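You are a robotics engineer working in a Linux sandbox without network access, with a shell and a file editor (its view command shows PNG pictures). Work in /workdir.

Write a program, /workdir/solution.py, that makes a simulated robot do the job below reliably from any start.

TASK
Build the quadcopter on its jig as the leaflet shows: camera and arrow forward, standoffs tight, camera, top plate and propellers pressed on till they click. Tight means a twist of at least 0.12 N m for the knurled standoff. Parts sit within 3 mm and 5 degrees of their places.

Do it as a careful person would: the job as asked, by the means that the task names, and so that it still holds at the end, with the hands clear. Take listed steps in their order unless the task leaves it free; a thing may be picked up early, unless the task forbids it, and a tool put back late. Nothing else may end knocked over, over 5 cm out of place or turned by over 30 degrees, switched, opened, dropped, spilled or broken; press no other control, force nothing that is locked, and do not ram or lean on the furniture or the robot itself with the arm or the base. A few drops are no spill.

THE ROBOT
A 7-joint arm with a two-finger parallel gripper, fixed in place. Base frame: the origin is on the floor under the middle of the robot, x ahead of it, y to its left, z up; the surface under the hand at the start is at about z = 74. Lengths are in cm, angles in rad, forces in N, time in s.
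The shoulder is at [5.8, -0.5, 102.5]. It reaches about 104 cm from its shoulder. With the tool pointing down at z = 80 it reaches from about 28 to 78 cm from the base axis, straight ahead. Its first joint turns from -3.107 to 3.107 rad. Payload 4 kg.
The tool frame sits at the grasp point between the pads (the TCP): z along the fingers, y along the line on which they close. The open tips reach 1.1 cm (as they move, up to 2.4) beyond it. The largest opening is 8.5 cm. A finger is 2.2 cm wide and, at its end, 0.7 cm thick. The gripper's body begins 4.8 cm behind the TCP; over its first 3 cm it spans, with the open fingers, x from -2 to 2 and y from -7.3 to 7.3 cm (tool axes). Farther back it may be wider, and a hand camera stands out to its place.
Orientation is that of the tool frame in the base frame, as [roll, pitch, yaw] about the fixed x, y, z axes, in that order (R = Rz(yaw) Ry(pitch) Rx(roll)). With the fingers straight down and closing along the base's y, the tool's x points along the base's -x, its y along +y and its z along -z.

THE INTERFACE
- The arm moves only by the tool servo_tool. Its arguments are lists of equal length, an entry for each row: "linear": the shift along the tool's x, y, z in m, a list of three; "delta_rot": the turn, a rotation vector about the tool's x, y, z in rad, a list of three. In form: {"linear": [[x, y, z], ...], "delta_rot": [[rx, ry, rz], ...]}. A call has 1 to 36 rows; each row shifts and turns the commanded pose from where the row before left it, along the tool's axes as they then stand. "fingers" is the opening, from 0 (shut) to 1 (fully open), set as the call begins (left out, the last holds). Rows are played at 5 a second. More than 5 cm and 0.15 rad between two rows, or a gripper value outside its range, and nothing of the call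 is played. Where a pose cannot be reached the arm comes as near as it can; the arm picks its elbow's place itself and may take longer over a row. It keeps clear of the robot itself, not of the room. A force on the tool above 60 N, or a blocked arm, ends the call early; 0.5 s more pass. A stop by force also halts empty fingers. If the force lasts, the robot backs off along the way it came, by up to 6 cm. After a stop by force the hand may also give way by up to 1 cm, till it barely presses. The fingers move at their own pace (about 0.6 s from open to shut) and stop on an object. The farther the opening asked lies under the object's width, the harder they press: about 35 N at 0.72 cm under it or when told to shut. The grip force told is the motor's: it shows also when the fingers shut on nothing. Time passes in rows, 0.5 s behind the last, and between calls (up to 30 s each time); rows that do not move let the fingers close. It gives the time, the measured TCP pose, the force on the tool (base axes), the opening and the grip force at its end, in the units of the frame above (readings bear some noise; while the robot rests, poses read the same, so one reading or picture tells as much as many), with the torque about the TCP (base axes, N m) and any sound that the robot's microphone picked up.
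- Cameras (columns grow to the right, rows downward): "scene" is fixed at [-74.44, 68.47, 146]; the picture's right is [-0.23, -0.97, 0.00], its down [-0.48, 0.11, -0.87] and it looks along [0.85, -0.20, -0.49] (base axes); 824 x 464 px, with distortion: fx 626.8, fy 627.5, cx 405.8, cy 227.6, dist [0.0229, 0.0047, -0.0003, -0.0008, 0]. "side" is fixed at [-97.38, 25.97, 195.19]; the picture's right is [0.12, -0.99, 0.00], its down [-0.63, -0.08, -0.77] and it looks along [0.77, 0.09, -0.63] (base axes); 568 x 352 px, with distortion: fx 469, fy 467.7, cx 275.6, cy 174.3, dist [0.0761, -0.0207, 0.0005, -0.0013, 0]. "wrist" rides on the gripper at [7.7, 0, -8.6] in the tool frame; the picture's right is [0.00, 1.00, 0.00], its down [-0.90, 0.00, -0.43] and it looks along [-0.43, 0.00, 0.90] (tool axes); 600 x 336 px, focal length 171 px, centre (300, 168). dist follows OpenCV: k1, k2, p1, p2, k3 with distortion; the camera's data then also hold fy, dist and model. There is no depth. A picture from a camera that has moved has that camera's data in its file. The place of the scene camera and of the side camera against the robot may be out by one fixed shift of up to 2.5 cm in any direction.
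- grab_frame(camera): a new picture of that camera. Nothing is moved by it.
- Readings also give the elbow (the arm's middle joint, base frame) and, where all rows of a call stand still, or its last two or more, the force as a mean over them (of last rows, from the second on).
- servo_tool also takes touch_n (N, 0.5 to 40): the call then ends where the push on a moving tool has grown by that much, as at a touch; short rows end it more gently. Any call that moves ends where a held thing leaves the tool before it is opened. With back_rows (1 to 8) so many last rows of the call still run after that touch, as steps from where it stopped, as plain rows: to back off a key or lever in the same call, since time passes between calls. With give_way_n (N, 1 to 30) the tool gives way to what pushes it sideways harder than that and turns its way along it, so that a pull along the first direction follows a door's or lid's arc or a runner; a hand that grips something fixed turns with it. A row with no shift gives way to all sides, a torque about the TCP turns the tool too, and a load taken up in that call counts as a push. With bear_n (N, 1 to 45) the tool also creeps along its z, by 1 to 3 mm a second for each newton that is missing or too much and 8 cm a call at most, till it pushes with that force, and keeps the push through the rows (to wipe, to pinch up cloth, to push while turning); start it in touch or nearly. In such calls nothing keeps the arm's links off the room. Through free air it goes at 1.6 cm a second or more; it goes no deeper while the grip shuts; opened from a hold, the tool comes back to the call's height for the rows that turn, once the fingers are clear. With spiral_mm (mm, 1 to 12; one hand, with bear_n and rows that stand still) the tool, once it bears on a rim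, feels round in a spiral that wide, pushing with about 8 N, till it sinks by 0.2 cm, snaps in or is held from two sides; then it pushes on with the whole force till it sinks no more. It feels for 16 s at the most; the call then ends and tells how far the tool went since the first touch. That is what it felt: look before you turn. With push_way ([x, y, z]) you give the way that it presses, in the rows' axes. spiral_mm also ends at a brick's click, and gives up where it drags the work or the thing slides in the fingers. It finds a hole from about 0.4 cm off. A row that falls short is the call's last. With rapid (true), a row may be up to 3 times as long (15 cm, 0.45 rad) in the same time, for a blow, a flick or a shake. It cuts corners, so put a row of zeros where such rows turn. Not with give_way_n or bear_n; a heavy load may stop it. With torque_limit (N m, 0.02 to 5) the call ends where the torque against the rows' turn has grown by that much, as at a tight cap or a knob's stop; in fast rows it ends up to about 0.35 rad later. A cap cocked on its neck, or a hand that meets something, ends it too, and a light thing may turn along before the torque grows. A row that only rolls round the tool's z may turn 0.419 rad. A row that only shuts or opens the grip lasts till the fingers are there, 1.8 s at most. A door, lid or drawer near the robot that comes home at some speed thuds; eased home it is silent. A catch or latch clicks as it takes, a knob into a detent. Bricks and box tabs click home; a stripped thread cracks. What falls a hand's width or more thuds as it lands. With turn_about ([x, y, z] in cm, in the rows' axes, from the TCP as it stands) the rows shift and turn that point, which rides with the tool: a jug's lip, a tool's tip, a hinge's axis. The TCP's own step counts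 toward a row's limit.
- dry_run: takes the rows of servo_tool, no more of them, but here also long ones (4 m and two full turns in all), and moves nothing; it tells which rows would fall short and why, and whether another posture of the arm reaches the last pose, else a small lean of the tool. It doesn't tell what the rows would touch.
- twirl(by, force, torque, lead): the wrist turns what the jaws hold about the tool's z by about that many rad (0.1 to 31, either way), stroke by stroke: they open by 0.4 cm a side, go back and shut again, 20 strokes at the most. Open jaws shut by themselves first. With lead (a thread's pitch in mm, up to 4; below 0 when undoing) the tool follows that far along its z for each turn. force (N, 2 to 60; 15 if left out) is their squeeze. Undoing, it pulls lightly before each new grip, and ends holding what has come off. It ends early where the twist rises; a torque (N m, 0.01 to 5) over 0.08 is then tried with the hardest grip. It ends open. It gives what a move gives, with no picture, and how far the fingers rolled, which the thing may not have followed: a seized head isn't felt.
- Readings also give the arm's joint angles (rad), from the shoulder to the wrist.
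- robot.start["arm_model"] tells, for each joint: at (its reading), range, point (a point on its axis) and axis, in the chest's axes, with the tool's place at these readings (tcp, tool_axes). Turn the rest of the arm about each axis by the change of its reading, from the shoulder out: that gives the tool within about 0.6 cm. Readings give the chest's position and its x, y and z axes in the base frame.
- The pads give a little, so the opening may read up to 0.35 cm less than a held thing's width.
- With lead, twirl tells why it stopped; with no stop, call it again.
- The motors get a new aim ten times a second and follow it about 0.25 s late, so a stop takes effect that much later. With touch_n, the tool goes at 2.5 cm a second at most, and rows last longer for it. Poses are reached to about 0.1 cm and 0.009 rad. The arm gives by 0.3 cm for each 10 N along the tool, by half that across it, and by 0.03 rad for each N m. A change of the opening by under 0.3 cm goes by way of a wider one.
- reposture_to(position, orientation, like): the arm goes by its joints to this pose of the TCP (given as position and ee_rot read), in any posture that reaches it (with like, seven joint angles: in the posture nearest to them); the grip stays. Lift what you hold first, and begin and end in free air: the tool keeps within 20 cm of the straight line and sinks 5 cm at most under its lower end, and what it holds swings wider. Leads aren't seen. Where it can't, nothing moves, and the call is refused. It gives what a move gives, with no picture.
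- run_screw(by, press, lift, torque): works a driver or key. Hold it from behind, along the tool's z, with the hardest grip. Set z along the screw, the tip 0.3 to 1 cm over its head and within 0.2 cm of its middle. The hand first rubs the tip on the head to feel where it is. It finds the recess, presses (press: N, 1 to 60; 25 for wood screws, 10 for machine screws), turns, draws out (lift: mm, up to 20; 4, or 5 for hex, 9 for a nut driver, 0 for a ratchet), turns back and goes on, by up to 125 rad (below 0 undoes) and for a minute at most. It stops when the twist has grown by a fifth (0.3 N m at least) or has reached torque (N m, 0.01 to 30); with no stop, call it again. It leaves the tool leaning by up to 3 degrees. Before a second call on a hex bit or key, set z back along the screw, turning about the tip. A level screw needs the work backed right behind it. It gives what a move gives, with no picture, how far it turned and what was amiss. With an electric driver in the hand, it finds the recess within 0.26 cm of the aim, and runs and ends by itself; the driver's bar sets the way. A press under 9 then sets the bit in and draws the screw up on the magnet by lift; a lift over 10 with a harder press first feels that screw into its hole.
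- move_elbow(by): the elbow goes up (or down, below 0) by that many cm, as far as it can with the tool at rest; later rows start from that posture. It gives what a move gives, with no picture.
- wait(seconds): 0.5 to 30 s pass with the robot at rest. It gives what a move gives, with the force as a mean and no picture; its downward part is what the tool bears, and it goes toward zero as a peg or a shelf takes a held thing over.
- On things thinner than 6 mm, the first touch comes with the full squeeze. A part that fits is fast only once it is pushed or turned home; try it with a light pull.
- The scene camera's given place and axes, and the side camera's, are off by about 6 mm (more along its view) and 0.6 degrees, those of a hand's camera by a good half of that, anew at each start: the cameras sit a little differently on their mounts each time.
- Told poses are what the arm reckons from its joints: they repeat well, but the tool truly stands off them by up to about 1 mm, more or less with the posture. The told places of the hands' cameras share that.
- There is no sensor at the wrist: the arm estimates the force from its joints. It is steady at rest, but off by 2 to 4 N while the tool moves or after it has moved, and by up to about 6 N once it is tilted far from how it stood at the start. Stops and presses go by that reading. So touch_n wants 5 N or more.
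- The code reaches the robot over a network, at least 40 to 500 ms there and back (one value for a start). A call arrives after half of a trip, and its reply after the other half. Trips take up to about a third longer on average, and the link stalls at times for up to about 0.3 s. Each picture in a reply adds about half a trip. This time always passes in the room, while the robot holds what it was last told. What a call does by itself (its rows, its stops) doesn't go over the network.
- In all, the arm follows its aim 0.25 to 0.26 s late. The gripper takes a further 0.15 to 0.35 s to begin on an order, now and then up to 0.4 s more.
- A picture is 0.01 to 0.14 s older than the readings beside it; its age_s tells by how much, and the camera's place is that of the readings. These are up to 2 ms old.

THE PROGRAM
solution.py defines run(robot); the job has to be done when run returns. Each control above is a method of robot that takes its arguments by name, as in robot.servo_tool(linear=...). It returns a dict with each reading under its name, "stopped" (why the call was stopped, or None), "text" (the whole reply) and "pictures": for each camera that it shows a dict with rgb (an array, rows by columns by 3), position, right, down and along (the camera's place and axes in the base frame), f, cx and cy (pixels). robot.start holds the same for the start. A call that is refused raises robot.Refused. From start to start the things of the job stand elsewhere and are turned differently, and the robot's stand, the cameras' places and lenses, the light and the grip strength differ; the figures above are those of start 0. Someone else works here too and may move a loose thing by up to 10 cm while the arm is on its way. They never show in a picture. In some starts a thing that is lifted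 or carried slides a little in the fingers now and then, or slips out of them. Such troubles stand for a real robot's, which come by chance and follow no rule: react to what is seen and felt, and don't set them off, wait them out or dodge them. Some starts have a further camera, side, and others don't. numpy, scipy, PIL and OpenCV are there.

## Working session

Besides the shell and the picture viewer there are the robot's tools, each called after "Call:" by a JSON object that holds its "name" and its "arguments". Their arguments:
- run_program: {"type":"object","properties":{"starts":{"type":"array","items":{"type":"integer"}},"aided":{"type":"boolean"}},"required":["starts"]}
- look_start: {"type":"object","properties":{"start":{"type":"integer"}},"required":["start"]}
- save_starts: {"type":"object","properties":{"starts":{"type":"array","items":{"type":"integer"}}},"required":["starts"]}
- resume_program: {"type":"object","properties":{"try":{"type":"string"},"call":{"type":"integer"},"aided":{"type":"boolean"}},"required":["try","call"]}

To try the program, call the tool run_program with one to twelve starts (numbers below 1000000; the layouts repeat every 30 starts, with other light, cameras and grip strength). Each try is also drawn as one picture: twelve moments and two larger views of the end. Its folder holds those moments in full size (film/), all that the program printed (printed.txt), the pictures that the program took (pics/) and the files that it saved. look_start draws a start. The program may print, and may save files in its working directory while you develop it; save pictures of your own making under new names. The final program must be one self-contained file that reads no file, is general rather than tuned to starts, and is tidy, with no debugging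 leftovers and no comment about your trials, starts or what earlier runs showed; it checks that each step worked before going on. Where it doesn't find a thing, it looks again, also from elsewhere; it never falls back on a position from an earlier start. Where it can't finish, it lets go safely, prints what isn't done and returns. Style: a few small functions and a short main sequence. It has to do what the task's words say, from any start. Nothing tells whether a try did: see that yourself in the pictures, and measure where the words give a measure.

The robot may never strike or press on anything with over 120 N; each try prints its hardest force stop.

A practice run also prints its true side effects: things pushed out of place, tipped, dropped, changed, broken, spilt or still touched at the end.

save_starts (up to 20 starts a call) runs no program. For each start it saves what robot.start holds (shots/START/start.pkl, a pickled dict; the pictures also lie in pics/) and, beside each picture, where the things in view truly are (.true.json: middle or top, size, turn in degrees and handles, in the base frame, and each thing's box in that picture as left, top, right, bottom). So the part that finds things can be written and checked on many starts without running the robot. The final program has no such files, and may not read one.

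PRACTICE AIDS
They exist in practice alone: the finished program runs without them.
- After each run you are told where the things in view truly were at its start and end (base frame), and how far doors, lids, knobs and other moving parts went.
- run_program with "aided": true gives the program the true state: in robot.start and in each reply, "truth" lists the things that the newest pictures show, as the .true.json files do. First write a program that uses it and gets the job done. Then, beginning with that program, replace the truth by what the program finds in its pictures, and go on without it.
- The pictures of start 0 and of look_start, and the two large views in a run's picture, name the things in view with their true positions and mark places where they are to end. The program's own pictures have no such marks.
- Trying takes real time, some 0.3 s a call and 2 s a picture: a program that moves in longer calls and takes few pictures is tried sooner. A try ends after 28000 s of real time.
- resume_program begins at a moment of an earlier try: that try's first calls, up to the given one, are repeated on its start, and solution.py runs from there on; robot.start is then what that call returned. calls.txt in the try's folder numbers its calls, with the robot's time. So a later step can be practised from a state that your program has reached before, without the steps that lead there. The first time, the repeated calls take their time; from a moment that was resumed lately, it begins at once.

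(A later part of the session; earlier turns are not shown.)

Call:
{"name": "run_program", "arguments": {"starts": [54,55,56,57,58,59,60,61,62,63,64,65]}}

```text
start 54: the program ran to its end; ended at 1891 s after 833 calls; force stops 0; side effects: none; picture: runs/036_start54/film.png
truly, at the start (base frame, cm): studded bottom plate middle [48.9, -24.5, 77.9], turned -34.0 degrees; red motor arm middle [63.9, 52.9, 75.6], turned -48.0 degrees; blue motor arm middle [60.1, 29.2, 77.1], turned -87.0 degrees; red motor arm middle [48.9, 30.5, 77.1], turned -54.0 degrees; blue motor arm middle [63.3, 5.7, 76.2], turned 139.0 degrees; clamp plate middle [71.4, -25.2, 75.3], turned 35.0 degrees; blue speed controller board middle [48.7, -13.4, 75.6], turned -90.0 degrees; green flight controller board middle [48.5, -21.4, 75.8], turned -86.0 degrees; knurled standoff middle [38.4, 46.8, 75.6], turned -58.0 degrees; knurled standoff middle [52.4, 49.9, 75.6], turned 104.0 degrees; knurled standoff middle [39.3, 38.8, 75.6], turned 122.0 degrees; knurled standoff middle [66.6, 33.8, 76.1], turned 131.0 degrees; orange nose camera middle [34.3, -25.3, 75.1], turned 2.0 degrees; antenna top plate middle [57.0, -40.6, 74.9], turned 31.0 degrees; red propeller middle [38.0, 29.0, 75.9], turned -90.0 degrees; blue propeller middle [41.3, 12.8, 74.9], turned 88.0 degrees
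truly, at the end (base frame, cm): studded bottom plate middle [56.8, 5.0, 79.0], turned -1.0 degrees; red motor arm middle [50.7, 11.0, 78.4], turned 136.0 degrees; blue motor arm middle [50.8, -1.0, 78.4], turned -135.0 degrees; red motor arm middle [62.8, -1.0, 78.4], turned -45.0 degrees; blue motor arm middle [62.8, 11.0, 78.4], turned 45.0 degrees; clamp plate middle [55.5, 5.0, 78.4], turned -90.0 degrees; blue speed controller board middle [57.2, 5.0, 78.0], turned -90.0 degrees; green flight controller board middle [56.8, 5.0, 78.8], turned -90.0 degrees; knurled standoff middle [60.0, 8.2, 79.1], turned 42.0 degrees; knurled standoff middle [59.9, 1.8, 79.1], turned -75.0 degrees; knurled standoff middle [53.6, 8.3, 79.1], turned -36.0 degrees; knurled standoff middle [53.6, 1.9, 79.1], turned 111.0 degrees; orange nose camera middle [50.6, 5.1, 78.7], turned -90.0 degrees; antenna top plate middle [56.8, 5.0, 81.7], turned 90.0 degrees; red propeller middle [46.8, 14.8, 80.0], turned -45.0 degrees; blue propeller middle [66.7, 14.9, 80.0], turned 45.0 degrees
standoff: the part slipped out
standoff: the part slipped out
built 18 t 1891 cpu 76

start 55: the program ran to its end; ended at 1621 s after 705 calls; force stops 0; side effects: none; picture: runs/036_start55/film.png
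truly, at the start (base frame, cm): studded bottom plate middle [57.4, -3.7, 76.4], turned -45.0 degrees; red motor arm middle [13.0, 45.0, 75.8], turned -49.0 degrees; blue motor arm middle [45.1, 46.2, 76.2], turned -22.0 degrees; red motor arm middle [27.0, 72.1, 76.1], turned -54.0 degrees; blue motor arm middle [34.2, 38.2, 76.2], turned 91.0 degrees; clamp plate middle [70.5, 23.6, 76.5], turned 16.0 degrees; blue speed controller board middle [46.8, 20.8, 75.6], turned -53.0 degrees; green flight controller board middle [58.0, 17.6, 74.4], turned -59.0 degrees; knurled standoff middle [-0.3, 51.0, 75.6], turned 15.0 degrees; knurled standoff middle [28.3, 78.4, 75.6], turned -128.0 degrees; knurled standoff middle [20.5, 44.3, 75.6], turned 35.0 degrees; knurled standoff middle [15.9, 80.3, 75.6], turned 15.0 degrees; orange nose camera middle [60.9, 39.4, 75.1], turned 25.0 degrees; antenna top plate middle [63.9, 8.8, 74.9], turned 162.0 degrees; red propeller middle [5.0, 75.0, 74.8], turned 33.0 degrees; blue propeller middle [44.5, 30.3, 75.4], turned 83.0 degrees
truly, at the end (base frame, cm): studded bottom plate middle [40.2, 40.2, 79.0], turned 45.0 degrees; red motor arm middle [48.7, 40.2, 78.4], turned 0.0 degrees; blue motor arm middle [40.2, 48.6, 78.4], turned 90.0 degrees; red motor arm middle [31.7, 40.1, 78.4], turned -179.0 degrees; blue motor arm middle [40.2, 31.7, 78.4], turned -89.0 degrees; clamp plate middle [39.3, 39.3, 78.4], turned -45.0 degrees; blue speed controller board middle [40.4, 40.5, 78.0], turned -46.0 degrees; green flight controller board middle [40.2, 40.2, 78.8], turned -45.0 degrees; knurled standoff middle [40.2, 44.7, 79.1], turned 20.0 degrees; knurled standoff middle [44.7, 40.2, 79.1], turned 147.0 degrees; knurled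 standoff middle [40.1, 35.7, 79.1], turned 14.0 degrees; knurled standoff middle [35.7, 40.2, 79.1], turned -45.0 degrees; orange nose camera middle [35.8, 35.9, 78.7], turned -46.0 degrees; antenna top plate middle [40.2, 40.2, 81.7], turned 134.0 degrees; red propeller middle [26.1, 40.0, 80.0], turned 0.0 degrees; blue propeller middle [40.3, 26.2, 80.0], turned -90.0 degrees
built 18 t 1621 cpu 62

start 56: the program ran to its end; ended at 2078 s after 764 calls; force stops 0; side effects: none; picture: runs/036_start56/film.png
truly, at the start (base frame, cm): studded bottom plate middle [62.2, 6.4, 77.0], turned 83.0 degrees; red motor arm middle [23.3, 52.7, 77.1], turned 137.0 degrees; blue motor arm middle [25.1, 79.8, 75.6], turned 22.0 degrees; red motor arm middle [27.3, 58.2, 77.1], turned 139.0 degrees; blue motor arm middle [45.5, 50.3, 76.2], turned 146.0 degrees; clamp plate middle [80.7, 12.1, 75.4], turned -137.0 degrees; blue speed controller board middle [54.5, 21.4, 75.6], turned -45.0 degrees; green flight controller board middle [56.9, 9.4, 74.4], turned -33.0 degrees; knurled standoff middle [13.0, 57.6, 75.6], turned 26.0 degrees; knurled standoff middle [21.9, 69.3, 76.1], turned -45.0 degrees; knurled standoff middle [43.3, 78.4, 75.6], turned -61.0 degrees; knurled standoff middle [8.8, 73.3, 75.6], turned -168.0 degrees; orange nose camera middle [48.2, 19.4, 75.1], turned -121.0 degrees; antenna top plate middle [68.4, 1.4, 74.9], turned -14.0 degrees; red propeller middle [13.8, 45.6, 74.9], turned 76.0 degrees; blue propeller middle [66.3, 32.8, 75.1], turned -144.0 degrees
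truly, at the end (base frame, cm): studded bottom plate middle [47.2, 40.2, 79.0], turned 135.0 degrees; red motor arm middle [38.7, 40.1, 78.4], turned -179.0 degrees; blue motor arm middle [47.3, 48.7, 78.4], turned 89.0 degrees; red motor arm middle [55.7, 40.2, 78.4], turned 0.0 degrees; blue motor arm middle [47.4, 31.8, 78.4], turned -89.0 degrees; clamp plate middle [46.4, 39.3, 78.4], turned -45.0 degrees; blue speed controller board middle [47.6, 40.5, 78.0], turned -44.0 degrees; green flight controller board middle [47.3, 40.2, 78.8], turned -45.0 degrees; knurled standoff middle [47.2, 35.7, 79.1], turned -52.0 degrees; knurled standoff middle [51.7, 40.2, 79.1], turned 156.0 degrees; knurled standoff middle [42.7, 40.2, 79.1], turned -135.0 degrees; knurled standoff middle [47.3, 44.7, 79.1], turned -7.0 degrees; orange nose camera middle [42.9, 35.8, 78.7], turned -43.0 degrees; antenna top plate middle [47.2, 40.2, 81.7], turned 45.0 degrees; red propeller middle [33.2, 40.0, 80.0], turned 0.0 degrees; blue propeller middle [47.4, 54.2, 80.0], turned -89.0 degrees
built 18 t 2078 cpu 65

start 57: the program ran to its end; ended at 1816 s after 720 calls; force stops 0; side effects: none; picture: runs/036_start57/film.png
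truly, at the start (base frame, cm): studded bottom plate middle [64.0, 1.1, 76.6], turned -80.0 degrees; red motor arm middle [25.8, 80.8, 76.7], turned 97.0 degrees; blue motor arm middle [19.7, 69.3, 77.0], turned -63.0 degrees; red motor arm middle [37.6, 62.5, 76.1], turned 50.0 degrees; blue motor arm middle [47.8, 46.2, 76.2], turned -77.0 degrees; clamp plate middle [73.0, 32.9, 75.4], turned -141.0 degrees; blue speed controller board middle [47.5, 28.5, 75.6], turned -45.0 degrees; green flight controller board middle [52.4, 33.8, 74.4], turned -19.0 degrees; knurled standoff middle [3.7, 54.5, 75.6], turned 127.0 degrees; knurled standoff middle [-1.5, 65.3, 75.6], turned -62.0 degrees; knurled standoff middle [-0.1, 60.1, 75.6], turned 145.0 degrees; knurled standoff middle [8.8, 83.5, 75.6], turned 144.0 degrees; orange nose camera middle [53.2, 5.6, 75.1], turned 137.0 degrees; antenna top plate middle [60.1, 10.1, 74.9], turned -49.0 degrees; red propeller middle [29.5, 46.6, 75.4], turned -133.0 degrees; blue propeller middle [18.9, 35.3, 74.8], turned 140.0 degrees
truly, at the end (base frame, cm): studded bottom plate middle [40.2, 47.3, 79.0], turned -46.0 degrees; red motor arm middle [31.7, 47.2, 78.4], turned -179.0 degrees; blue motor arm middle [40.2, 38.8, 78.4], turned -90.0 degrees; red motor arm middle [48.6, 47.3, 78.4], turned 1.0 degrees; blue motor arm middle [40.2, 55.8, 78.4], turned 90.0 degrees; clamp plate middle [39.3, 46.3, 78.4], turned -46.0 degrees; blue speed controller board middle [40.4, 47.5, 78.0], turned -45.0 degrees; green flight controller board middle [40.2, 47.2, 78.8], turned -45.0 degrees; knurled standoff middle [40.1, 42.8, 79.1], turned -171.0 degrees; knurled standoff middle [40.2, 51.8, 79.1], turned -117.0 degrees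; knurled standoff middle [44.7, 47.2, 79.1], turned -131.0 degrees; knurled standoff middle [35.7, 47.3, 79.1], turned -26.0 degrees; orange nose camera middle [35.8, 42.9, 78.7], turned -46.0 degrees; antenna top plate middle [40.2, 47.3, 81.7], turned -136.0 degrees; red propeller middle [26.2, 47.1, 80.0], turned 0.0 degrees; blue propeller middle [40.2, 33.3, 80.0], turned 90.0 degrees
flight controller: the part has moved
built 18 t 1816 cpu 67

start 58: the program ran to its end; ended at 1817 s after 772 calls; force stops 0; side effects: none; picture: runs/036_start58/film.png
truly, at the start (base frame, cm): studded bottom plate middle [64.2, 17.5, 76.7], turned 141.0 degrees; red motor arm middle [6.4, 51.6, 75.6], turned 125.0 degrees; blue motor arm middle [32.5, 59.5, 76.8], turned 86.0 degrees; red motor arm middle [27.2, 49.5, 77.1], turned 135.0 degrees; blue motor arm middle [51.2, 45.4, 76.2], turned 117.0 degrees; clamp plate middle [65.2, -0.7, 76.8], turned -143.0 degrees; blue speed controller board middle [54.5, 14.4, 75.6], turned -45.0 degrees; green flight controller board middle [58.1, 10.1, 75.4], turned -51.0 degrees; knurled standoff middle [40.5, 76.6, 75.6], turned -173.0 degrees; knurled standoff middle [35.2, 70.6, 75.6], turned -16.0 degrees; knurled standoff middle [18.2, 50.9, 75.6], turned 29.0 degrees; knurled standoff middle [24.3, 80.2, 75.6], turned 24.0 degrees; orange nose camera middle [48.7, -0.5, 75.1], turned 7.0 degrees; antenna top plate middle [66.1, -2.1, 74.9], turned -57.0 degrees; red propeller middle [17.0, 36.8, 75.9], turned -45.0 degrees; blue propeller middle [28.5, 37.6, 74.9], turned 170.0 degrees
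truly, at the end (base frame, cm): studded bottom plate middle [47.2, 33.1, 79.0], turned 44.0 degrees; red motor arm middle [38.7, 33.2, 78.4], turned 180.0 degrees; blue motor arm middle [47.2, 24.6, 78.4], turned -90.0 degrees; red motor arm middle [55.7, 33.1, 78.4], turned 1.0 degrees; blue motor arm middle [47.2, 41.6, 78.4], turned 90.0 degrees; clamp plate middle [46.3, 32.2, 78.4], turned -45.0 degrees; blue speed controller board middle [47.5, 33.4, 78.0], turned -45.0 degrees; green flight controller board middle [47.2, 33.1, 78.8], turned -46.0 degrees; knurled standoff middle [47.2, 37.6, 79.1], turned -85.0 degrees; knurled standoff middle [51.7, 33.1, 79.1], turned 36.0 degrees; knurled standoff middle [47.2, 28.6, 79.1], turned 108.0 degrees; knurled standoff middle [42.7, 33.1, 79.1], turned 95.0 degrees; orange nose camera middle [42.9, 28.8, 78.7], turned -47.0 degrees; antenna top plate middle [47.2, 33.1, 81.7], turned -136.0 degrees; red propeller middle [61.2, 33.2, 80.0], turned -179.0 degrees; blue propeller middle [47.3, 19.1, 80.0], turned 90.0 degrees
built 18 t 1817 cpu 68

start 59: the program ran to its end; ended at 1835 s after 711 calls; force stops 0; side effects: none; picture: runs/036_start59/film.png
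truly, at the start (base frame, cm): studded bottom plate middle [68.1, 21.4, 78.2], turned -45.0 degrees; red motor arm middle [44.8, 48.2, 76.2], turned -81.0 degrees; blue motor arm middle [14.0, 63.0, 75.6], turned 68.0 degrees; red motor arm middle [27.4, 48.4, 77.1], turned -42.0 degrees; blue motor arm middle [33.7, 69.9, 75.6], turned 143.0 degrees; clamp plate middle [54.2, 0.1, 76.1], turned 66.0 degrees; blue speed controller board middle [54.5, 14.4, 75.6], turned -45.0 degrees; green flight controller board middle [63.8, 11.7, 74.4], turned -47.0 degrees; knurled standoff middle [20.4, 41.7, 75.6], turned -48.0 degrees; knurled standoff middle [23.3, 34.1, 75.6], turned 176.0 degrees; knurled standoff middle [0.3, 51.6, 75.6], turned 75.0 degrees; knurled standoff middle [26.2, 36.6, 75.6], turned 116.0 degrees; orange nose camera middle [37.4, 11.6, 75.1], turned -14.0 degrees; antenna top plate middle [70.5, -5.3, 74.9], turned -70.0 degrees; red propeller middle [36.6, 38.0, 75.4], turned -172.0 degrees; blue propeller middle [50.2, 28.6, 75.4], turned -124.0 degrees
truly, at the end (base frame, cm): studded bottom plate middle [47.2, 33.1, 79.0], turned -45.0 degrees; red motor arm middle [38.8, 33.2, 78.4], turned 180.0 degrees; blue motor arm middle [47.1, 41.6, 78.4], turned 91.0 degrees; red motor arm middle [55.7, 33.1, 78.4], turned 0.0 degrees; blue motor arm middle [47.3, 24.7, 78.4], turned -90.0 degrees; clamp plate middle [46.4, 32.2, 78.4], turned -45.0 degrees; blue speed controller board middle [47.6, 33.4, 78.0], turned -45.0 degrees; green flight controller board middle [47.2, 33.1, 78.8], turned -45.0 degrees; knurled standoff middle [47.2, 37.6, 79.1], turned -158.0 degrees; knurled standoff middle [51.7, 33.1, 79.1], turned -5.0 degrees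; knurled standoff middle [42.7, 33.1, 79.1], turned 5.0 degrees; knurled standoff middle [47.2, 28.6, 79.1], turned 171.0 degrees; orange nose camera middle [42.9, 28.8, 78.7], turned -45.0 degrees; antenna top plate middle [47.2, 33.1, 81.7], turned 45.0 degrees; red propeller middle [61.3, 33.2, 80.0], turned 180.0 degrees; blue propeller middle [47.2, 19.2, 80.0], turned 90.0 degrees
built 18 t 1834 cpu 66

start 60: the program ran to its end; ended at 1921 s after 767 calls; force stops 0; side effects: none; picture: runs/036_start60/film.png
truly, at the start (base frame, cm): studded bottom plate middle [68.4, 33.1, 77.7], turned -45.0 degrees; red motor arm middle [35.2, 20.6, 75.2], turned -43.0 degrees; blue motor arm middle [26.8, 53.1, 76.9], turned 77.0 degrees; red motor arm middle [18.3, 78.5, 75.6], turned 56.0 degrees; blue motor arm middle [45.1, 48.5, 76.2], turned 10.0 degrees; clamp plate middle [63.9, 11.3, 76.1], turned 77.0 degrees; blue speed controller board middle [54.5, 21.4, 75.6], turned -45.0 degrees; green flight controller board middle [61.4, 13.1, 75.0], turned -59.0 degrees; knurled standoff middle [22.0, 63.6, 75.6], turned 86.0 degrees; knurled standoff middle [45.5, 75.2, 75.6], turned -13.0 degrees; knurled standoff middle [40.8, 57.5, 75.6], turned 144.0 degrees; knurled standoff middle [24.2, 69.0, 74.7], turned 1.0 degrees; orange nose camera middle [40.7, 26.8, 75.1], turned 58.0 degrees; antenna top plate middle [84.4, 4.6, 74.9], turned 16.0 degrees; red propeller middle [6.7, 56.2, 74.8], turned 70.0 degrees; blue propeller middle [50.7, 33.2, 75.4], turned -11.0 degrees
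truly, at the end (base frame, cm): studded bottom plate middle [47.2, 40.2, 79.0], turned -135.0 degrees; red motor arm middle [38.8, 40.1, 78.4], turned -179.0 degrees; blue motor arm middle [47.2, 31.7, 78.4], turned -90.0 degrees; red motor arm middle [55.7, 40.2, 78.4], turned 0.0 degrees; blue motor arm middle [47.2, 48.7, 78.4], turned 90.0 degrees; clamp plate middle [46.3, 39.3, 78.4], turned -46.0 degrees; blue speed controller board middle [47.5, 40.5, 78.0], turned -47.0 degrees; green flight controller board middle [47.3, 40.2, 78.8], turned -46.0 degrees; knurled standoff middle [51.7, 40.2, 79.1], turned 111.0 degrees; knurled standoff middle [47.3, 44.7, 79.1], turned 95.0 degrees; knurled standoff middle [47.2, 35.7, 79.1], turned 98.0 degrees; knurled standoff middle [42.7, 40.2, 79.1], turned 46.0 degrees; orange nose camera middle [42.8, 35.9, 78.7], turned -47.0 degrees; antenna top plate middle [47.2, 40.2, 81.7], turned 134.0 degrees; red propeller middle [33.3, 40.0, 80.0], turned 0.0 degrees; blue propeller middle [47.2, 26.2, 80.0], turned -91.0 degrees
bottom plate: the part has moved
built 18 t 1920 cpu 79

start 61: the program ran to its end; ended at 1600 s after 680 calls; force stops 0; side effects: none; picture: runs/036_start61/film.png
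truly, at the start (base frame, cm): studded bottom plate middle [80.3, 12.8, 77.9], turned 131.0 degrees; red motor arm middle [30.3, 44.3, 77.1], turned 163.0 degrees; blue motor arm middle [35.1, 50.3, 77.1], turned 135.0 degrees; red motor arm middle [35.0, 25.2, 75.6], turned 133.0 degrees; blue motor arm middle [48.2, 33.5, 76.2], turned -163.0 degrees; clamp plate middle [68.6, 2.0, 76.6], turned 167.0 degrees; blue speed controller board middle [58.1, 10.8, 75.6], turned -45.0 degrees; green flight controller board middle [64.2, 4.8, 75.9], turned -32.0 degrees; knurled standoff middle [50.5, 48.5, 75.6], turned -80.0 degrees; knurled standoff middle [35.2, 57.1, 76.1], turned 34.0 degrees; knurled standoff middle [21.2, 64.7, 75.6], turned -20.0 degrees; knurled standoff middle [30.4, 72.6, 75.6], turned -42.0 degrees; orange nose camera middle [53.9, 6.9, 75.1], turned 24.0 degrees; antenna top plate middle [70.1, -5.3, 74.9], turned -1.0 degrees; red propeller middle [9.0, 56.2, 74.8], turned -124.0 degrees; blue propeller middle [45.3, 12.0, 74.9], turned -15.0 degrees
truly, at the end (base frame, cm): studded bottom plate middle [50.8, 29.6, 79.0], turned 44.0 degrees; red motor arm middle [42.3, 29.5, 78.4], turned -179.0 degrees; blue motor arm middle [50.7, 21.1, 78.4], turned -90.0 degrees; red motor arm middle [59.2, 29.6, 78.4], turned 1.0 degrees; blue motor arm middle [50.8, 38.1, 78.4], turned 90.0 degrees; clamp plate middle [49.9, 28.7, 78.4], turned -45.0 degrees; blue speed controller board middle [51.0, 29.9, 78.0], turned -45.0 degrees; green flight controller board middle [50.8, 29.6, 78.8], turned -45.0 degrees; knurled standoff middle [50.7, 25.1, 79.1], turned 158.0 degrees; knurled standoff middle [55.3, 29.5, 79.1], turned 15.0 degrees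; knurled standoff middle [50.8, 34.1, 79.1], turned -150.0 degrees; knurled standoff middle [46.3, 29.6, 79.1], turned -88.0 degrees; orange nose camera middle [46.4, 25.3, 78.7], turned -45.0 degrees; antenna top plate middle [50.8, 29.6, 81.7], turned -45.0 degrees; red propeller middle [36.7, 29.5, 80.0], turned 180.0 degrees; blue propeller middle [50.7, 15.6, 80.0], turned -90.0 degrees
blue arm: the part has moved
built 18 t 1600 cpu 63

start 62: the program ran to its end; ended at 1860 s after 758 calls; force stops 0; side effects: none; picture: runs/036_start62/film.png
truly, at the start (base frame, cm): studded bottom plate middle [81.8, 23.1, 76.8], turned 151.0 degrees; red motor arm middle [9.7, 73.3, 75.9], turned 162.0 degrees; blue motor arm middle [50.6, 53.0, 76.2], turned -38.0 degrees; red motor arm middle [27.4, 77.5, 76.7], turned 137.0 degrees; blue motor arm middle [47.0, 42.3, 76.2], turned -29.0 degrees; clamp plate middle [52.8, 18.2, 76.3], turned 169.0 degrees; blue speed controller board middle [54.5, 28.5, 75.6], turned -45.0 degrees; green flight controller board middle [59.6, 22.8, 75.6], turned -45.0 degrees; knurled standoff middle [6.8, 61.6, 75.6], turned 50.0 degrees; knurled standoff middle [34.1, 68.8, 76.1], turned 65.0 degrees; knurled standoff middle [41.7, 52.4, 76.2], turned 125.0 degrees; knurled standoff middle [27.8, 52.0, 75.6], turned -83.0 degrees; orange nose camera middle [60.9, 29.9, 75.1], turned -51.0 degrees; antenna top plate middle [75.1, 12.9, 74.9], turned -18.0 degrees; red propeller middle [13.2, 56.8, 74.9], turned -118.0 degrees; blue propeller middle [42.7, 27.7, 75.3], turned 11.0 degrees
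truly, at the end (base frame, cm): studded bottom plate middle [47.2, 47.3, 79.0], turned -135.0 degrees; red motor arm middle [55.7, 47.3, 78.4], turned 0.0 degrees; blue motor arm middle [47.3, 38.8, 78.4], turned -89.0 degrees; red motor arm middle [38.7, 47.2, 78.4], turned -179.0 degrees; blue motor arm middle [47.1, 55.8, 78.4], turned 91.0 degrees; clamp plate middle [46.3, 46.4, 78.4], turned -45.0 degrees; blue speed controller board middle [47.5, 47.6, 78.0], turned -45.0 degrees; green flight controller board middle [47.2, 47.3, 78.8], turned -46.0 degrees; knurled standoff middle [42.7, 47.3, 79.1], turned -116.0 degrees; knurled standoff middle [47.3, 51.8, 79.1], turned -132.0 degrees; knurled standoff middle [47.2, 42.8, 79.1], turned 167.0 degrees; knurled standoff middle [51.7, 47.3, 79.1], turned -123.0 degrees; orange nose camera middle [42.9, 43.0, 78.7], turned -46.0 degrees; antenna top plate middle [47.2, 47.3, 81.7], turned -135.0 degrees; red propeller middle [61.2, 47.3, 80.0], turned -180.0 degrees; blue propeller middle [47.4, 33.3, 80.0], turned 90.0 degrees
bottom plate: the part slipped out
built 18 t 1859 cpu 80

start 63: the program ran to its end; ended at 1681 s after 653 calls; force stops 0; side effects: none; picture: runs/036_start63/film.png
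truly, at the start (base frame, cm): studded bottom plate middle [68.1, 14.6, 77.6], turned 57.0 degrees; red motor arm middle [56.9, 29.4, 76.2], turned -150.0 degrees; blue motor arm middle [20.8, 71.3, 75.6], turned -75.0 degrees; red motor arm middle [44.1, 32.8, 76.2], turned 87.0 degrees; blue motor arm middle [39.2, 70.5, 75.6], turned 143.0 degrees; clamp plate middle [78.6, 7.9, 75.4], turned -44.0 degrees; blue speed controller board middle [60.9, 13.7, 75.6], turned -41.0 degrees; green flight controller board middle [66.4, 8.4, 75.6], turned -44.0 degrees; knurled standoff middle [23.8, 42.5, 75.6], turned 36.0 degrees; knurled standoff middle [18.3, 47.5, 75.6], turned 38.0 degrees; knurled standoff middle [31.9, 61.2, 75.6], turned 130.0 degrees; knurled standoff middle [46.7, 45.9, 75.6], turned 163.0 degrees; orange nose camera middle [92.1, 12.8, 75.1], turned -66.0 degrees; antenna top plate middle [73.5, -6.0, 74.9], turned -159.0 degrees; red propeller middle [12.0, 56.9, 74.8], turned 57.0 degrees; blue propeller middle [46.7, 14.1, 75.9], turned -45.0 degrees
truly, at the end (base frame, cm): studded bottom plate middle [54.3, 33.1, 79.0], turned 134.0 degrees; red motor arm middle [45.8, 33.1, 78.4], turned -179.0 degrees; blue motor arm middle [54.4, 41.6, 78.4], turned 89.0 degrees; red motor arm middle [62.8, 33.1, 78.4], turned 1.0 degrees; blue motor arm middle [54.3, 24.6, 78.4], turned -90.0 degrees; clamp plate middle [53.4, 32.3, 78.4], turned -46.0 degrees; blue speed controller board middle [54.6, 33.4, 78.0], turned -46.0 degrees; green flight controller board middle [54.3, 33.1, 78.8], turned -46.0 degrees; knurled standoff middle [58.8, 33.0, 79.1], turned 3.0 degrees; knurled standoff middle [49.8, 33.2, 79.1], turned -140.0 degrees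; knurled standoff middle [54.4, 37.6, 79.1], turned 146.0 degrees; knurled standoff middle [54.2, 28.6, 79.1], turned -112.0 degrees; orange nose camera middle [49.9, 28.8, 78.7], turned -45.0 degrees; antenna top plate middle [54.3, 33.1, 81.7], turned -135.0 degrees; red propeller middle [40.3, 33.0, 80.0], turned 0.0 degrees; blue propeller middle [54.2, 19.1, 80.0], turned -91.0 degrees
built 18 t 1681 cpu 64

start 64: the program ran to its end; ended at 1687 s after 622 calls; force stops 0; side effects: none; picture: runs/036_start64/film.png
truly, at the start (base frame, cm): studded bottom plate middle [39.5, -32.5, 77.7], turned -7.0 degrees; red motor arm middle [52.4, -10.3, 76.2], turned 179.0 degrees; blue motor arm middle [50.3, -20.3, 76.2], turned -21.0 degrees; red motor arm middle [38.1, 23.5, 75.6], turned 89.0 degrees; blue motor arm middle [57.8, 11.5, 77.1], turned -78.0 degrees; clamp plate middle [45.4, -65.1, 75.3], turned -127.0 degrees; blue speed controller board middle [43.7, -33.1, 76.1], turned -90.0 degrees; green flight controller board middle [52.0, -34.8, 74.4], turned -112.0 degrees; knurled standoff middle [53.8, 27.4, 75.6], turned 165.0 degrees; knurled standoff middle [36.6, 10.9, 75.6], turned 41.0 degrees; knurled standoff middle [73.2, 16.8, 75.6], turned 59.0 degrees; knurled standoff middle [46.4, 32.0, 75.6], turned -121.0 degrees; orange nose camera middle [37.1, -49.7, 75.1], turned 157.0 degrees; antenna top plate middle [50.7, -61.1, 74.9], turned -134.0 degrees; red propeller middle [37.9, -7.5, 74.8], turned 95.0 degrees; blue propeller middle [33.0, -23.0, 75.9], turned -90.0 degrees
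truly, at the end (base frame, cm): studded bottom plate middle [51.8, -15.0, 79.0], turned -90.0 degrees; red motor arm middle [45.8, -9.1, 78.4], turned 136.0 degrees; blue motor arm middle [57.8, -9.0, 78.4], turned 45.0 degrees; red motor arm middle [57.8, -21.0, 78.4], turned -44.0 degrees; blue motor arm middle [45.9, -21.0, 78.4], turned -135.0 degrees; clamp plate middle [50.5, -15.0, 78.4], turned -90.0 degrees; blue speed controller board middle [52.2, -15.0, 78.0], turned -90.0 degrees; green flight controller board middle [51.8, -15.0, 78.8], turned -90.0 degrees; knurled standoff middle [55.0, -11.8, 79.1], turned 50.0 degrees; knurled standoff middle [48.6, -18.1, 79.1], turned -24.0 degrees; knurled standoff middle [55.0, -18.2, 79.1], turned 52.0 degrees; knurled standoff middle [48.7, -11.8, 79.1], turned 131.0 degrees; orange nose camera middle [45.6, -15.0, 78.7], turned -90.0 degrees; antenna top plate middle [51.8, -15.0, 81.7], turned 0.0 degrees; red propeller middle [61.8, -24.8, 80.0], turned 135.0 degrees; blue propeller middle [61.6, -5.0, 80.0], turned 45.0 degrees
built 18 t 1687 cpu 58

start 65: the program ran to its end; ended at 1721 s after 651 calls; force stops 0; side effects: none; picture: runs/036_start65/film.png
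truly, at the start (base frame, cm): studded bottom plate middle [78.6, 22.8, 77.4], turned 159.0 degrees; red motor arm middle [28.2, 50.2, 77.1], turned -52.0 degrees; blue motor arm middle [30.1, 60.7, 77.3], turned 147.0 degrees; red motor arm middle [41.5, 47.8, 75.6], turned -134.0 degrees; blue motor arm middle [36.7, 66.6, 77.1], turned -67.0 degrees; clamp plate middle [70.4, 9.6, 75.8], turned -80.0 degrees; blue speed controller board middle [58.7, 17.9, 75.6], turned -47.0 degrees; green flight controller board middle [65.9, 10.4, 74.8], turned -41.0 degrees; knurled standoff middle [19.5, 48.1, 75.6], turned 70.0 degrees; knurled standoff middle [11.3, 60.4, 75.6], turned -47.0 degrees; knurled standoff middle [11.3, 46.9, 75.6], turned 80.0 degrees; knurled standoff middle [46.2, 58.2, 75.6], turned 3.0 degrees; orange nose camera middle [44.0, 24.3, 75.1], turned 142.0 degrees; antenna top plate middle [66.5, 0.2, 74.9], turned -28.0 degrees; red propeller middle [30.1, 38.3, 74.8], turned 147.0 degrees; blue propeller middle [40.6, 14.0, 74.8], turned -31.0 degrees
truly, at the end (base frame, cm): studded bottom plate middle [50.8, 36.6, 79.0], turned 134.0 degrees; red motor arm middle [42.3, 36.6, 78.4], turned -180.0 degrees; blue motor arm middle [50.7, 28.2, 78.4], turned -90.0 degrees; red motor arm middle [59.2, 36.7, 78.4], turned 1.0 degrees; blue motor arm middle [50.9, 45.1, 78.4], turned 89.0 degrees; clamp plate middle [49.9, 35.7, 78.4], turned -46.0 degrees; blue speed controller board middle [51.1, 36.9, 78.0], turned -45.0 degrees; green flight controller board middle [50.8, 36.6, 78.8], turned -45.0 degrees; knurled standoff middle [50.9, 41.1, 79.1], turned 116.0 degrees; knurled standoff middle [46.3, 36.7, 79.1], turned 77.0 degrees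; knurled standoff middle [55.3, 36.5, 79.1], turned -131.0 degrees; knurled standoff middle [50.7, 32.1, 79.1], turned 6.0 degrees; orange nose camera middle [46.4, 32.3, 78.7], turned -47.0 degrees; antenna top plate middle [50.8, 36.6, 81.7], turned -46.0 degrees; red propeller middle [64.8, 36.8, 80.0], turned 179.0 degrees; blue propeller middle [51.0, 50.6, 80.0], turned 90.0 degrees
built 18 t 1721 cpu 70
```

```bash
cd /workdir; ls; ls dev; ls runs | tail -30; cat dev/mk.sh; for d in runs/036_start*; do echo $d $(grep -c 'not fast' $d/log.txt) $(grep -c 'heard: pop' $d/log.txt) $(grep -c 'STOP' $d/log.txt) $(wc -l < $d/log.txt); done
```

```text
dev
pics
runs
shots
solution.py
start0
ba.py
bak14
bak17
bak21
bak22
bak24
bak25
bak36
callno.py
dims.pkl
dims.py
drops.py
e.py
e1.py
e2.py
e3.py
e4.py
e5.py
ed.py
ev.py
he22.npy
lib.py
mk.sh
pm.py
s0_dev.py
s1_shapes.py
s2_parts.py
s3_sight.py
s4_hand.py
s5_find.py
s6_search.py
s7_plan.py
s8_act.py
s9_main.py
sm.py
t.py
t1.py
tcase.py
tdet.py
tex.py
tfake.py
th.py
th2.py
tmc.py
tmc2.py
tplan.py
tsv.py
tv.py
tv2.py
u.py
x2.py
x_a.py
x_b.py
x_base.py
x_drop.py
x_drop2.py
x_gym.py
x_handles.py
x_post.py
x_probe.py
x_reach.py
x_res.py
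x_unf.py
025_start42
025_start43
025_start46
025_start48
025_start50
025_start51
025_start52
025_start53
026_start53
027_start31
028_start31
029_start31
030_start31
031_start31
032_start31
033_start31
034_start53
035_start53
036_start54
036_start55
036_start56
036_start57
036_start58
036_start59
036_start60
036_start61
036_start62
036_start63
036_start64
036_start65
#!/bin/bash
# mk.sh [extra.py] : dev build ; mk.sh final : strip dev lines
cd /workdir/dev
if [ "$1" = final ]; then cat s[1-9]_*.py | grep -v '#dev$' > ../solution.py; else cat s1_*.py s0_dev.py s[2-9]_*.py $1 > ../solution.py; fi
python3 -c "import ast;ast.parse(open('../solution.py').read())" && wc -l ../solution.py
runs/036_start54 0 0 3 309
runs/036_start55 0 0 1 265
runs/036_start56 0 0 0 282
runs/036_start57 0 0 0 269
runs/036_start58 0 0 1 287
runs/036_start59 0 0 1 267
runs/036_start60 0 0 0 284
runs/036_start61 0 0 1 251
runs/036_start62 0 0 2 286
runs/036_start63 0 0 3 250
runs/036_start64 0 0 1 233
runs/036_start65 0 0 0 241
```

```bash
cd /workdir; grep -H 'STOP' runs/036_start*/log.txt | cut -c1-220; for d in runs/036_start*; do echo == $d; cat $d/printed.txt | cut -c1-200 | head -8; done; ls runs/036_start54
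```

```text
runs/036_start54/log.txt:[110]   STOP [ 0. -1. -1.] stopped in row 9: the held thing left the tool t 713.5
runs/036_start54/log.txt:[155]   STOP [ 1. -1.  1.] the tool went since the first touch: [0.0, 0.09, -0.56] / stopped in row 3: it sank and bears again, or is held from two sides t 1519.5
runs/036_start54/log.txt:[155]   STOP [-0. -0. -0.] the tool went since the first touch: [-0.05, -0.05, -0.3] / heard: snap / stopped in row 3: it sank and bears again, or is held from two sides t 1523.0
runs/036_start55/log.txt:[134]   STOP [ 0. -1.  3.] the tool went since the first touch: [-0.06, -0.2, -0.38] / heard: snap / stopped in row 3: it sank and bears again, or is held from two sides t 1358.3
runs/036_start58/log.txt:[137]   STOP [-1.  0. -0.] the tool went since the first touch: [-0.12, -0.15, -0.38] / heard: snap / stopped in row 3: it sank and bears again, or is held from two sides t 1413.4
runs/036_start59/log.txt:[125]   STOP [-0. -2.  4.] the tool went since the first touch: [-0.02, -0.01, -0.35] / heard: snap / stopped in row 3: it sank and bears again, or is held from two sides t 1406.0
runs/036_start61/log.txt:[109]   STOP [-0.  1.  2.] fingers rolled: 5.585 / strokes: 4 / stopped: it turns too hard, or the strokes slip, at about 0.18 N m t 1001.5
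runs/036_start62/log.txt:[33]   STOP [ 1. -4. -1.] stopped in row 9: the held thing left the tool t 158.6
runs/036_start62/log.txt:[122]   STOP [-3. -1.  2.] fingers rolled: 5.585 / strokes: 4 / stopped: it turns too hard, or the strokes slip, at about 0.15 N m t 1203.5
runs/036_start63/log.txt:[119]   STOP [0. 0. 2.] the tool went since the first touch: [-0.04, -0.36, -0.55] / stopped in row 3: it sank and bears again, or is held from two sides t 1375.0
runs/036_start63/log.txt:[119]   STOP [ 1. -1.  1.] the tool went since the first touch: [0.04, 0.18, -0.31] / heard: snap / stopped in row 3: it sank and bears again, or is held from two sides t 1381.5
runs/036_start63/log.txt:[143]   STOP [ 1. -0.  2.] the tool went since the first touch: [-0.02, 0.0, -0.07] / heard: snap / stopped in row 3: it sank and bears again, or is held from two sides t 1497.1
runs/036_start64/log.txt:[116]   STOP [ 0.  0. -0.] the tool went since the first touch: [-0.23, -0.04, -0.37] / heard: snap / stopped in row 3: it sank and bears again, or is held from two sides t 1368.1
== runs/036_start54
standoff: the part slipped out
standoff: the part slipped out
built 18 t 1891 cpu 76
== runs/036_start55
built 18 t 1621 cpu 62
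== runs/036_start56
built 18 t 2078 cpu 65
== runs/036_start57
flight controller: the part has moved
built 18 t 1816 cpu 67
== runs/036_start58
built 18 t 1817 cpu 68
== runs/036_start59
built 18 t 1834 cpu 66
== runs/036_start60
bottom plate: the part has moved
built 18 t 1920 cpu 79
== runs/036_start61
blue arm: the part has moved
built 18 t 1600 cpu 63
== runs/036_start62
bottom plate: the part slipped out
built 18 t 1859 cpu 80
== runs/036_start63
built 18 t 1681 cpu 64
== runs/036_start64
built 18 t 1687 cpu 58
== runs/036_start65
built 18 t 1721 cpu 70
bench022.pkl
calls.txt
film
film.png
log.txt
pics
printed.txt
solution.py
v001.pkl
v002.pkl
v003.pkl
v004.pkl
v005.pkl
v006.pkl
v007.pkl
v008.pkl
v009.pkl
v010.pkl
v011.pkl
v012.pkl
v013.pkl
v014.pkl
v015.pkl
v016.pkl
v017.pkl
v018.pkl
v019.pkl
v020.pkl
v021.pkl
v022.pkl
v023.pkl
v024.pkl
v025.pkl
v026.pkl
v027.pkl
v028.pkl
v029.pkl
v030.pkl
v031.pkl
v032.pkl
v033.pkl
v034.pkl
v035.pkl
v036.pkl
v037.pkl
v038.pkl
v039.pkl
v040.pkl
v041.pkl
v042.pkl
v043.pkl
v044.pkl
v045.pkl
v046.pkl
v047.pkl
v048.pkl
v049.pkl
v050.pkl
v051.pkl
v052.pkl
v053.pkl
v054.pkl
v055.pkl
v056.pkl
v057.pkl
v058.pkl
v059.pkl
v060.pkl
v061.pkl
v062.pkl
v063.pkl
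v064.pkl
v065.pkl
v066.pkl
v067.pkl
v068.pkl
v069.pkl
v070.pkl
v071.pkl
v072.pkl
v073.pkl
v074.pkl
v075.pkl
v076.pkl
v077.pkl
v078.pkl
v079.pkl
v080.pkl
v081.pkl
v082.pkl
v083.pkl
v084.pkl
v085.pkl
v086.pkl
v087.pkl
v088.pkl
v089.pkl
v090.pkl
v091.pkl
v092.pkl
v093.pkl
v094.pkl
v095.pkl
v096.pkl
v097.pkl
v098.pkl
v099.pkl
v100.pkl
v101.pkl
v102.pkl
v103.pkl
v104.pkl
v105.pkl
v106.pkl
v107.pkl
v108.pkl
v109.pkl
v110.pkl
v111.pkl
v112.pkl
v113.pkl
v114.pkl
v115.pkl
v116.pkl
v117.pkl
v118.pkl
v119.pkl
v120.pkl
v121.pkl
v122.pkl
v123.pkl
v124.pkl
v125.pkl
v126.pkl
v127.pkl
v128.pkl
v129.pkl
v130.pkl
v131.pkl
v132.pkl
v133.pkl
v134.pkl
v135.pkl
v136.pkl
v137.pkl
v138.pkl
v139.pkl
v140.pkl
v141.pkl
v142.pkl
v143.pkl
v144.pkl
v145.pkl
v146.pkl
v147.pkl
v148.pkl
v149.pkl
v150.pkl
v151.pkl
v152.pkl
v153.pkl
v154.pkl
v155.pkl
v156.pkl
v157.pkl
v158.pkl
v159.pkl
v160.pkl
v161.pkl
v162.pkl
v163.pkl
v164.pkl
v165.pkl
v166.pkl
v167.pkl
v168.pkl
v169.pkl
v170.pkl
v171.pkl
v172.pkl
v173.pkl
v174.pkl
v175.pkl
v176.pkl
v177.pkl
v178.pkl
v179.pkl
v180.pkl
v181.pkl
v182.pkl
v183.pkl
v184.pkl
v185.pkl
v186.pkl
v187.pkl
v188.pkl
v189.pkl
v190.pkl
v191.pkl
v192.pkl
v193.pkl
v194.pkl
v195.pkl
v196.pkl
v197.pkl
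v198.pkl
v199.pkl
v200.pkl
v201.pkl
v202.pkl
v203.pkl
v204.pkl
v205.pkl
v206.pkl
v207.pkl
v208.pkl
v209.pkl
v210.pkl
v211.pkl
v212.pkl
v213.pkl
v214.pkl
v215.pkl
v216.pkl
v217.pkl
v218.pkl
v219.pkl
v220.pkl
v221.pkl
v222.pkl
v223.pkl
v224.pkl
v225.pkl
v226.pkl
v227.pkl
v228.pkl
v229.pkl
v230.pkl
v231.pkl
v232.pkl
v233.pkl
v234.pkl
v235.pkl
v236.pkl
```

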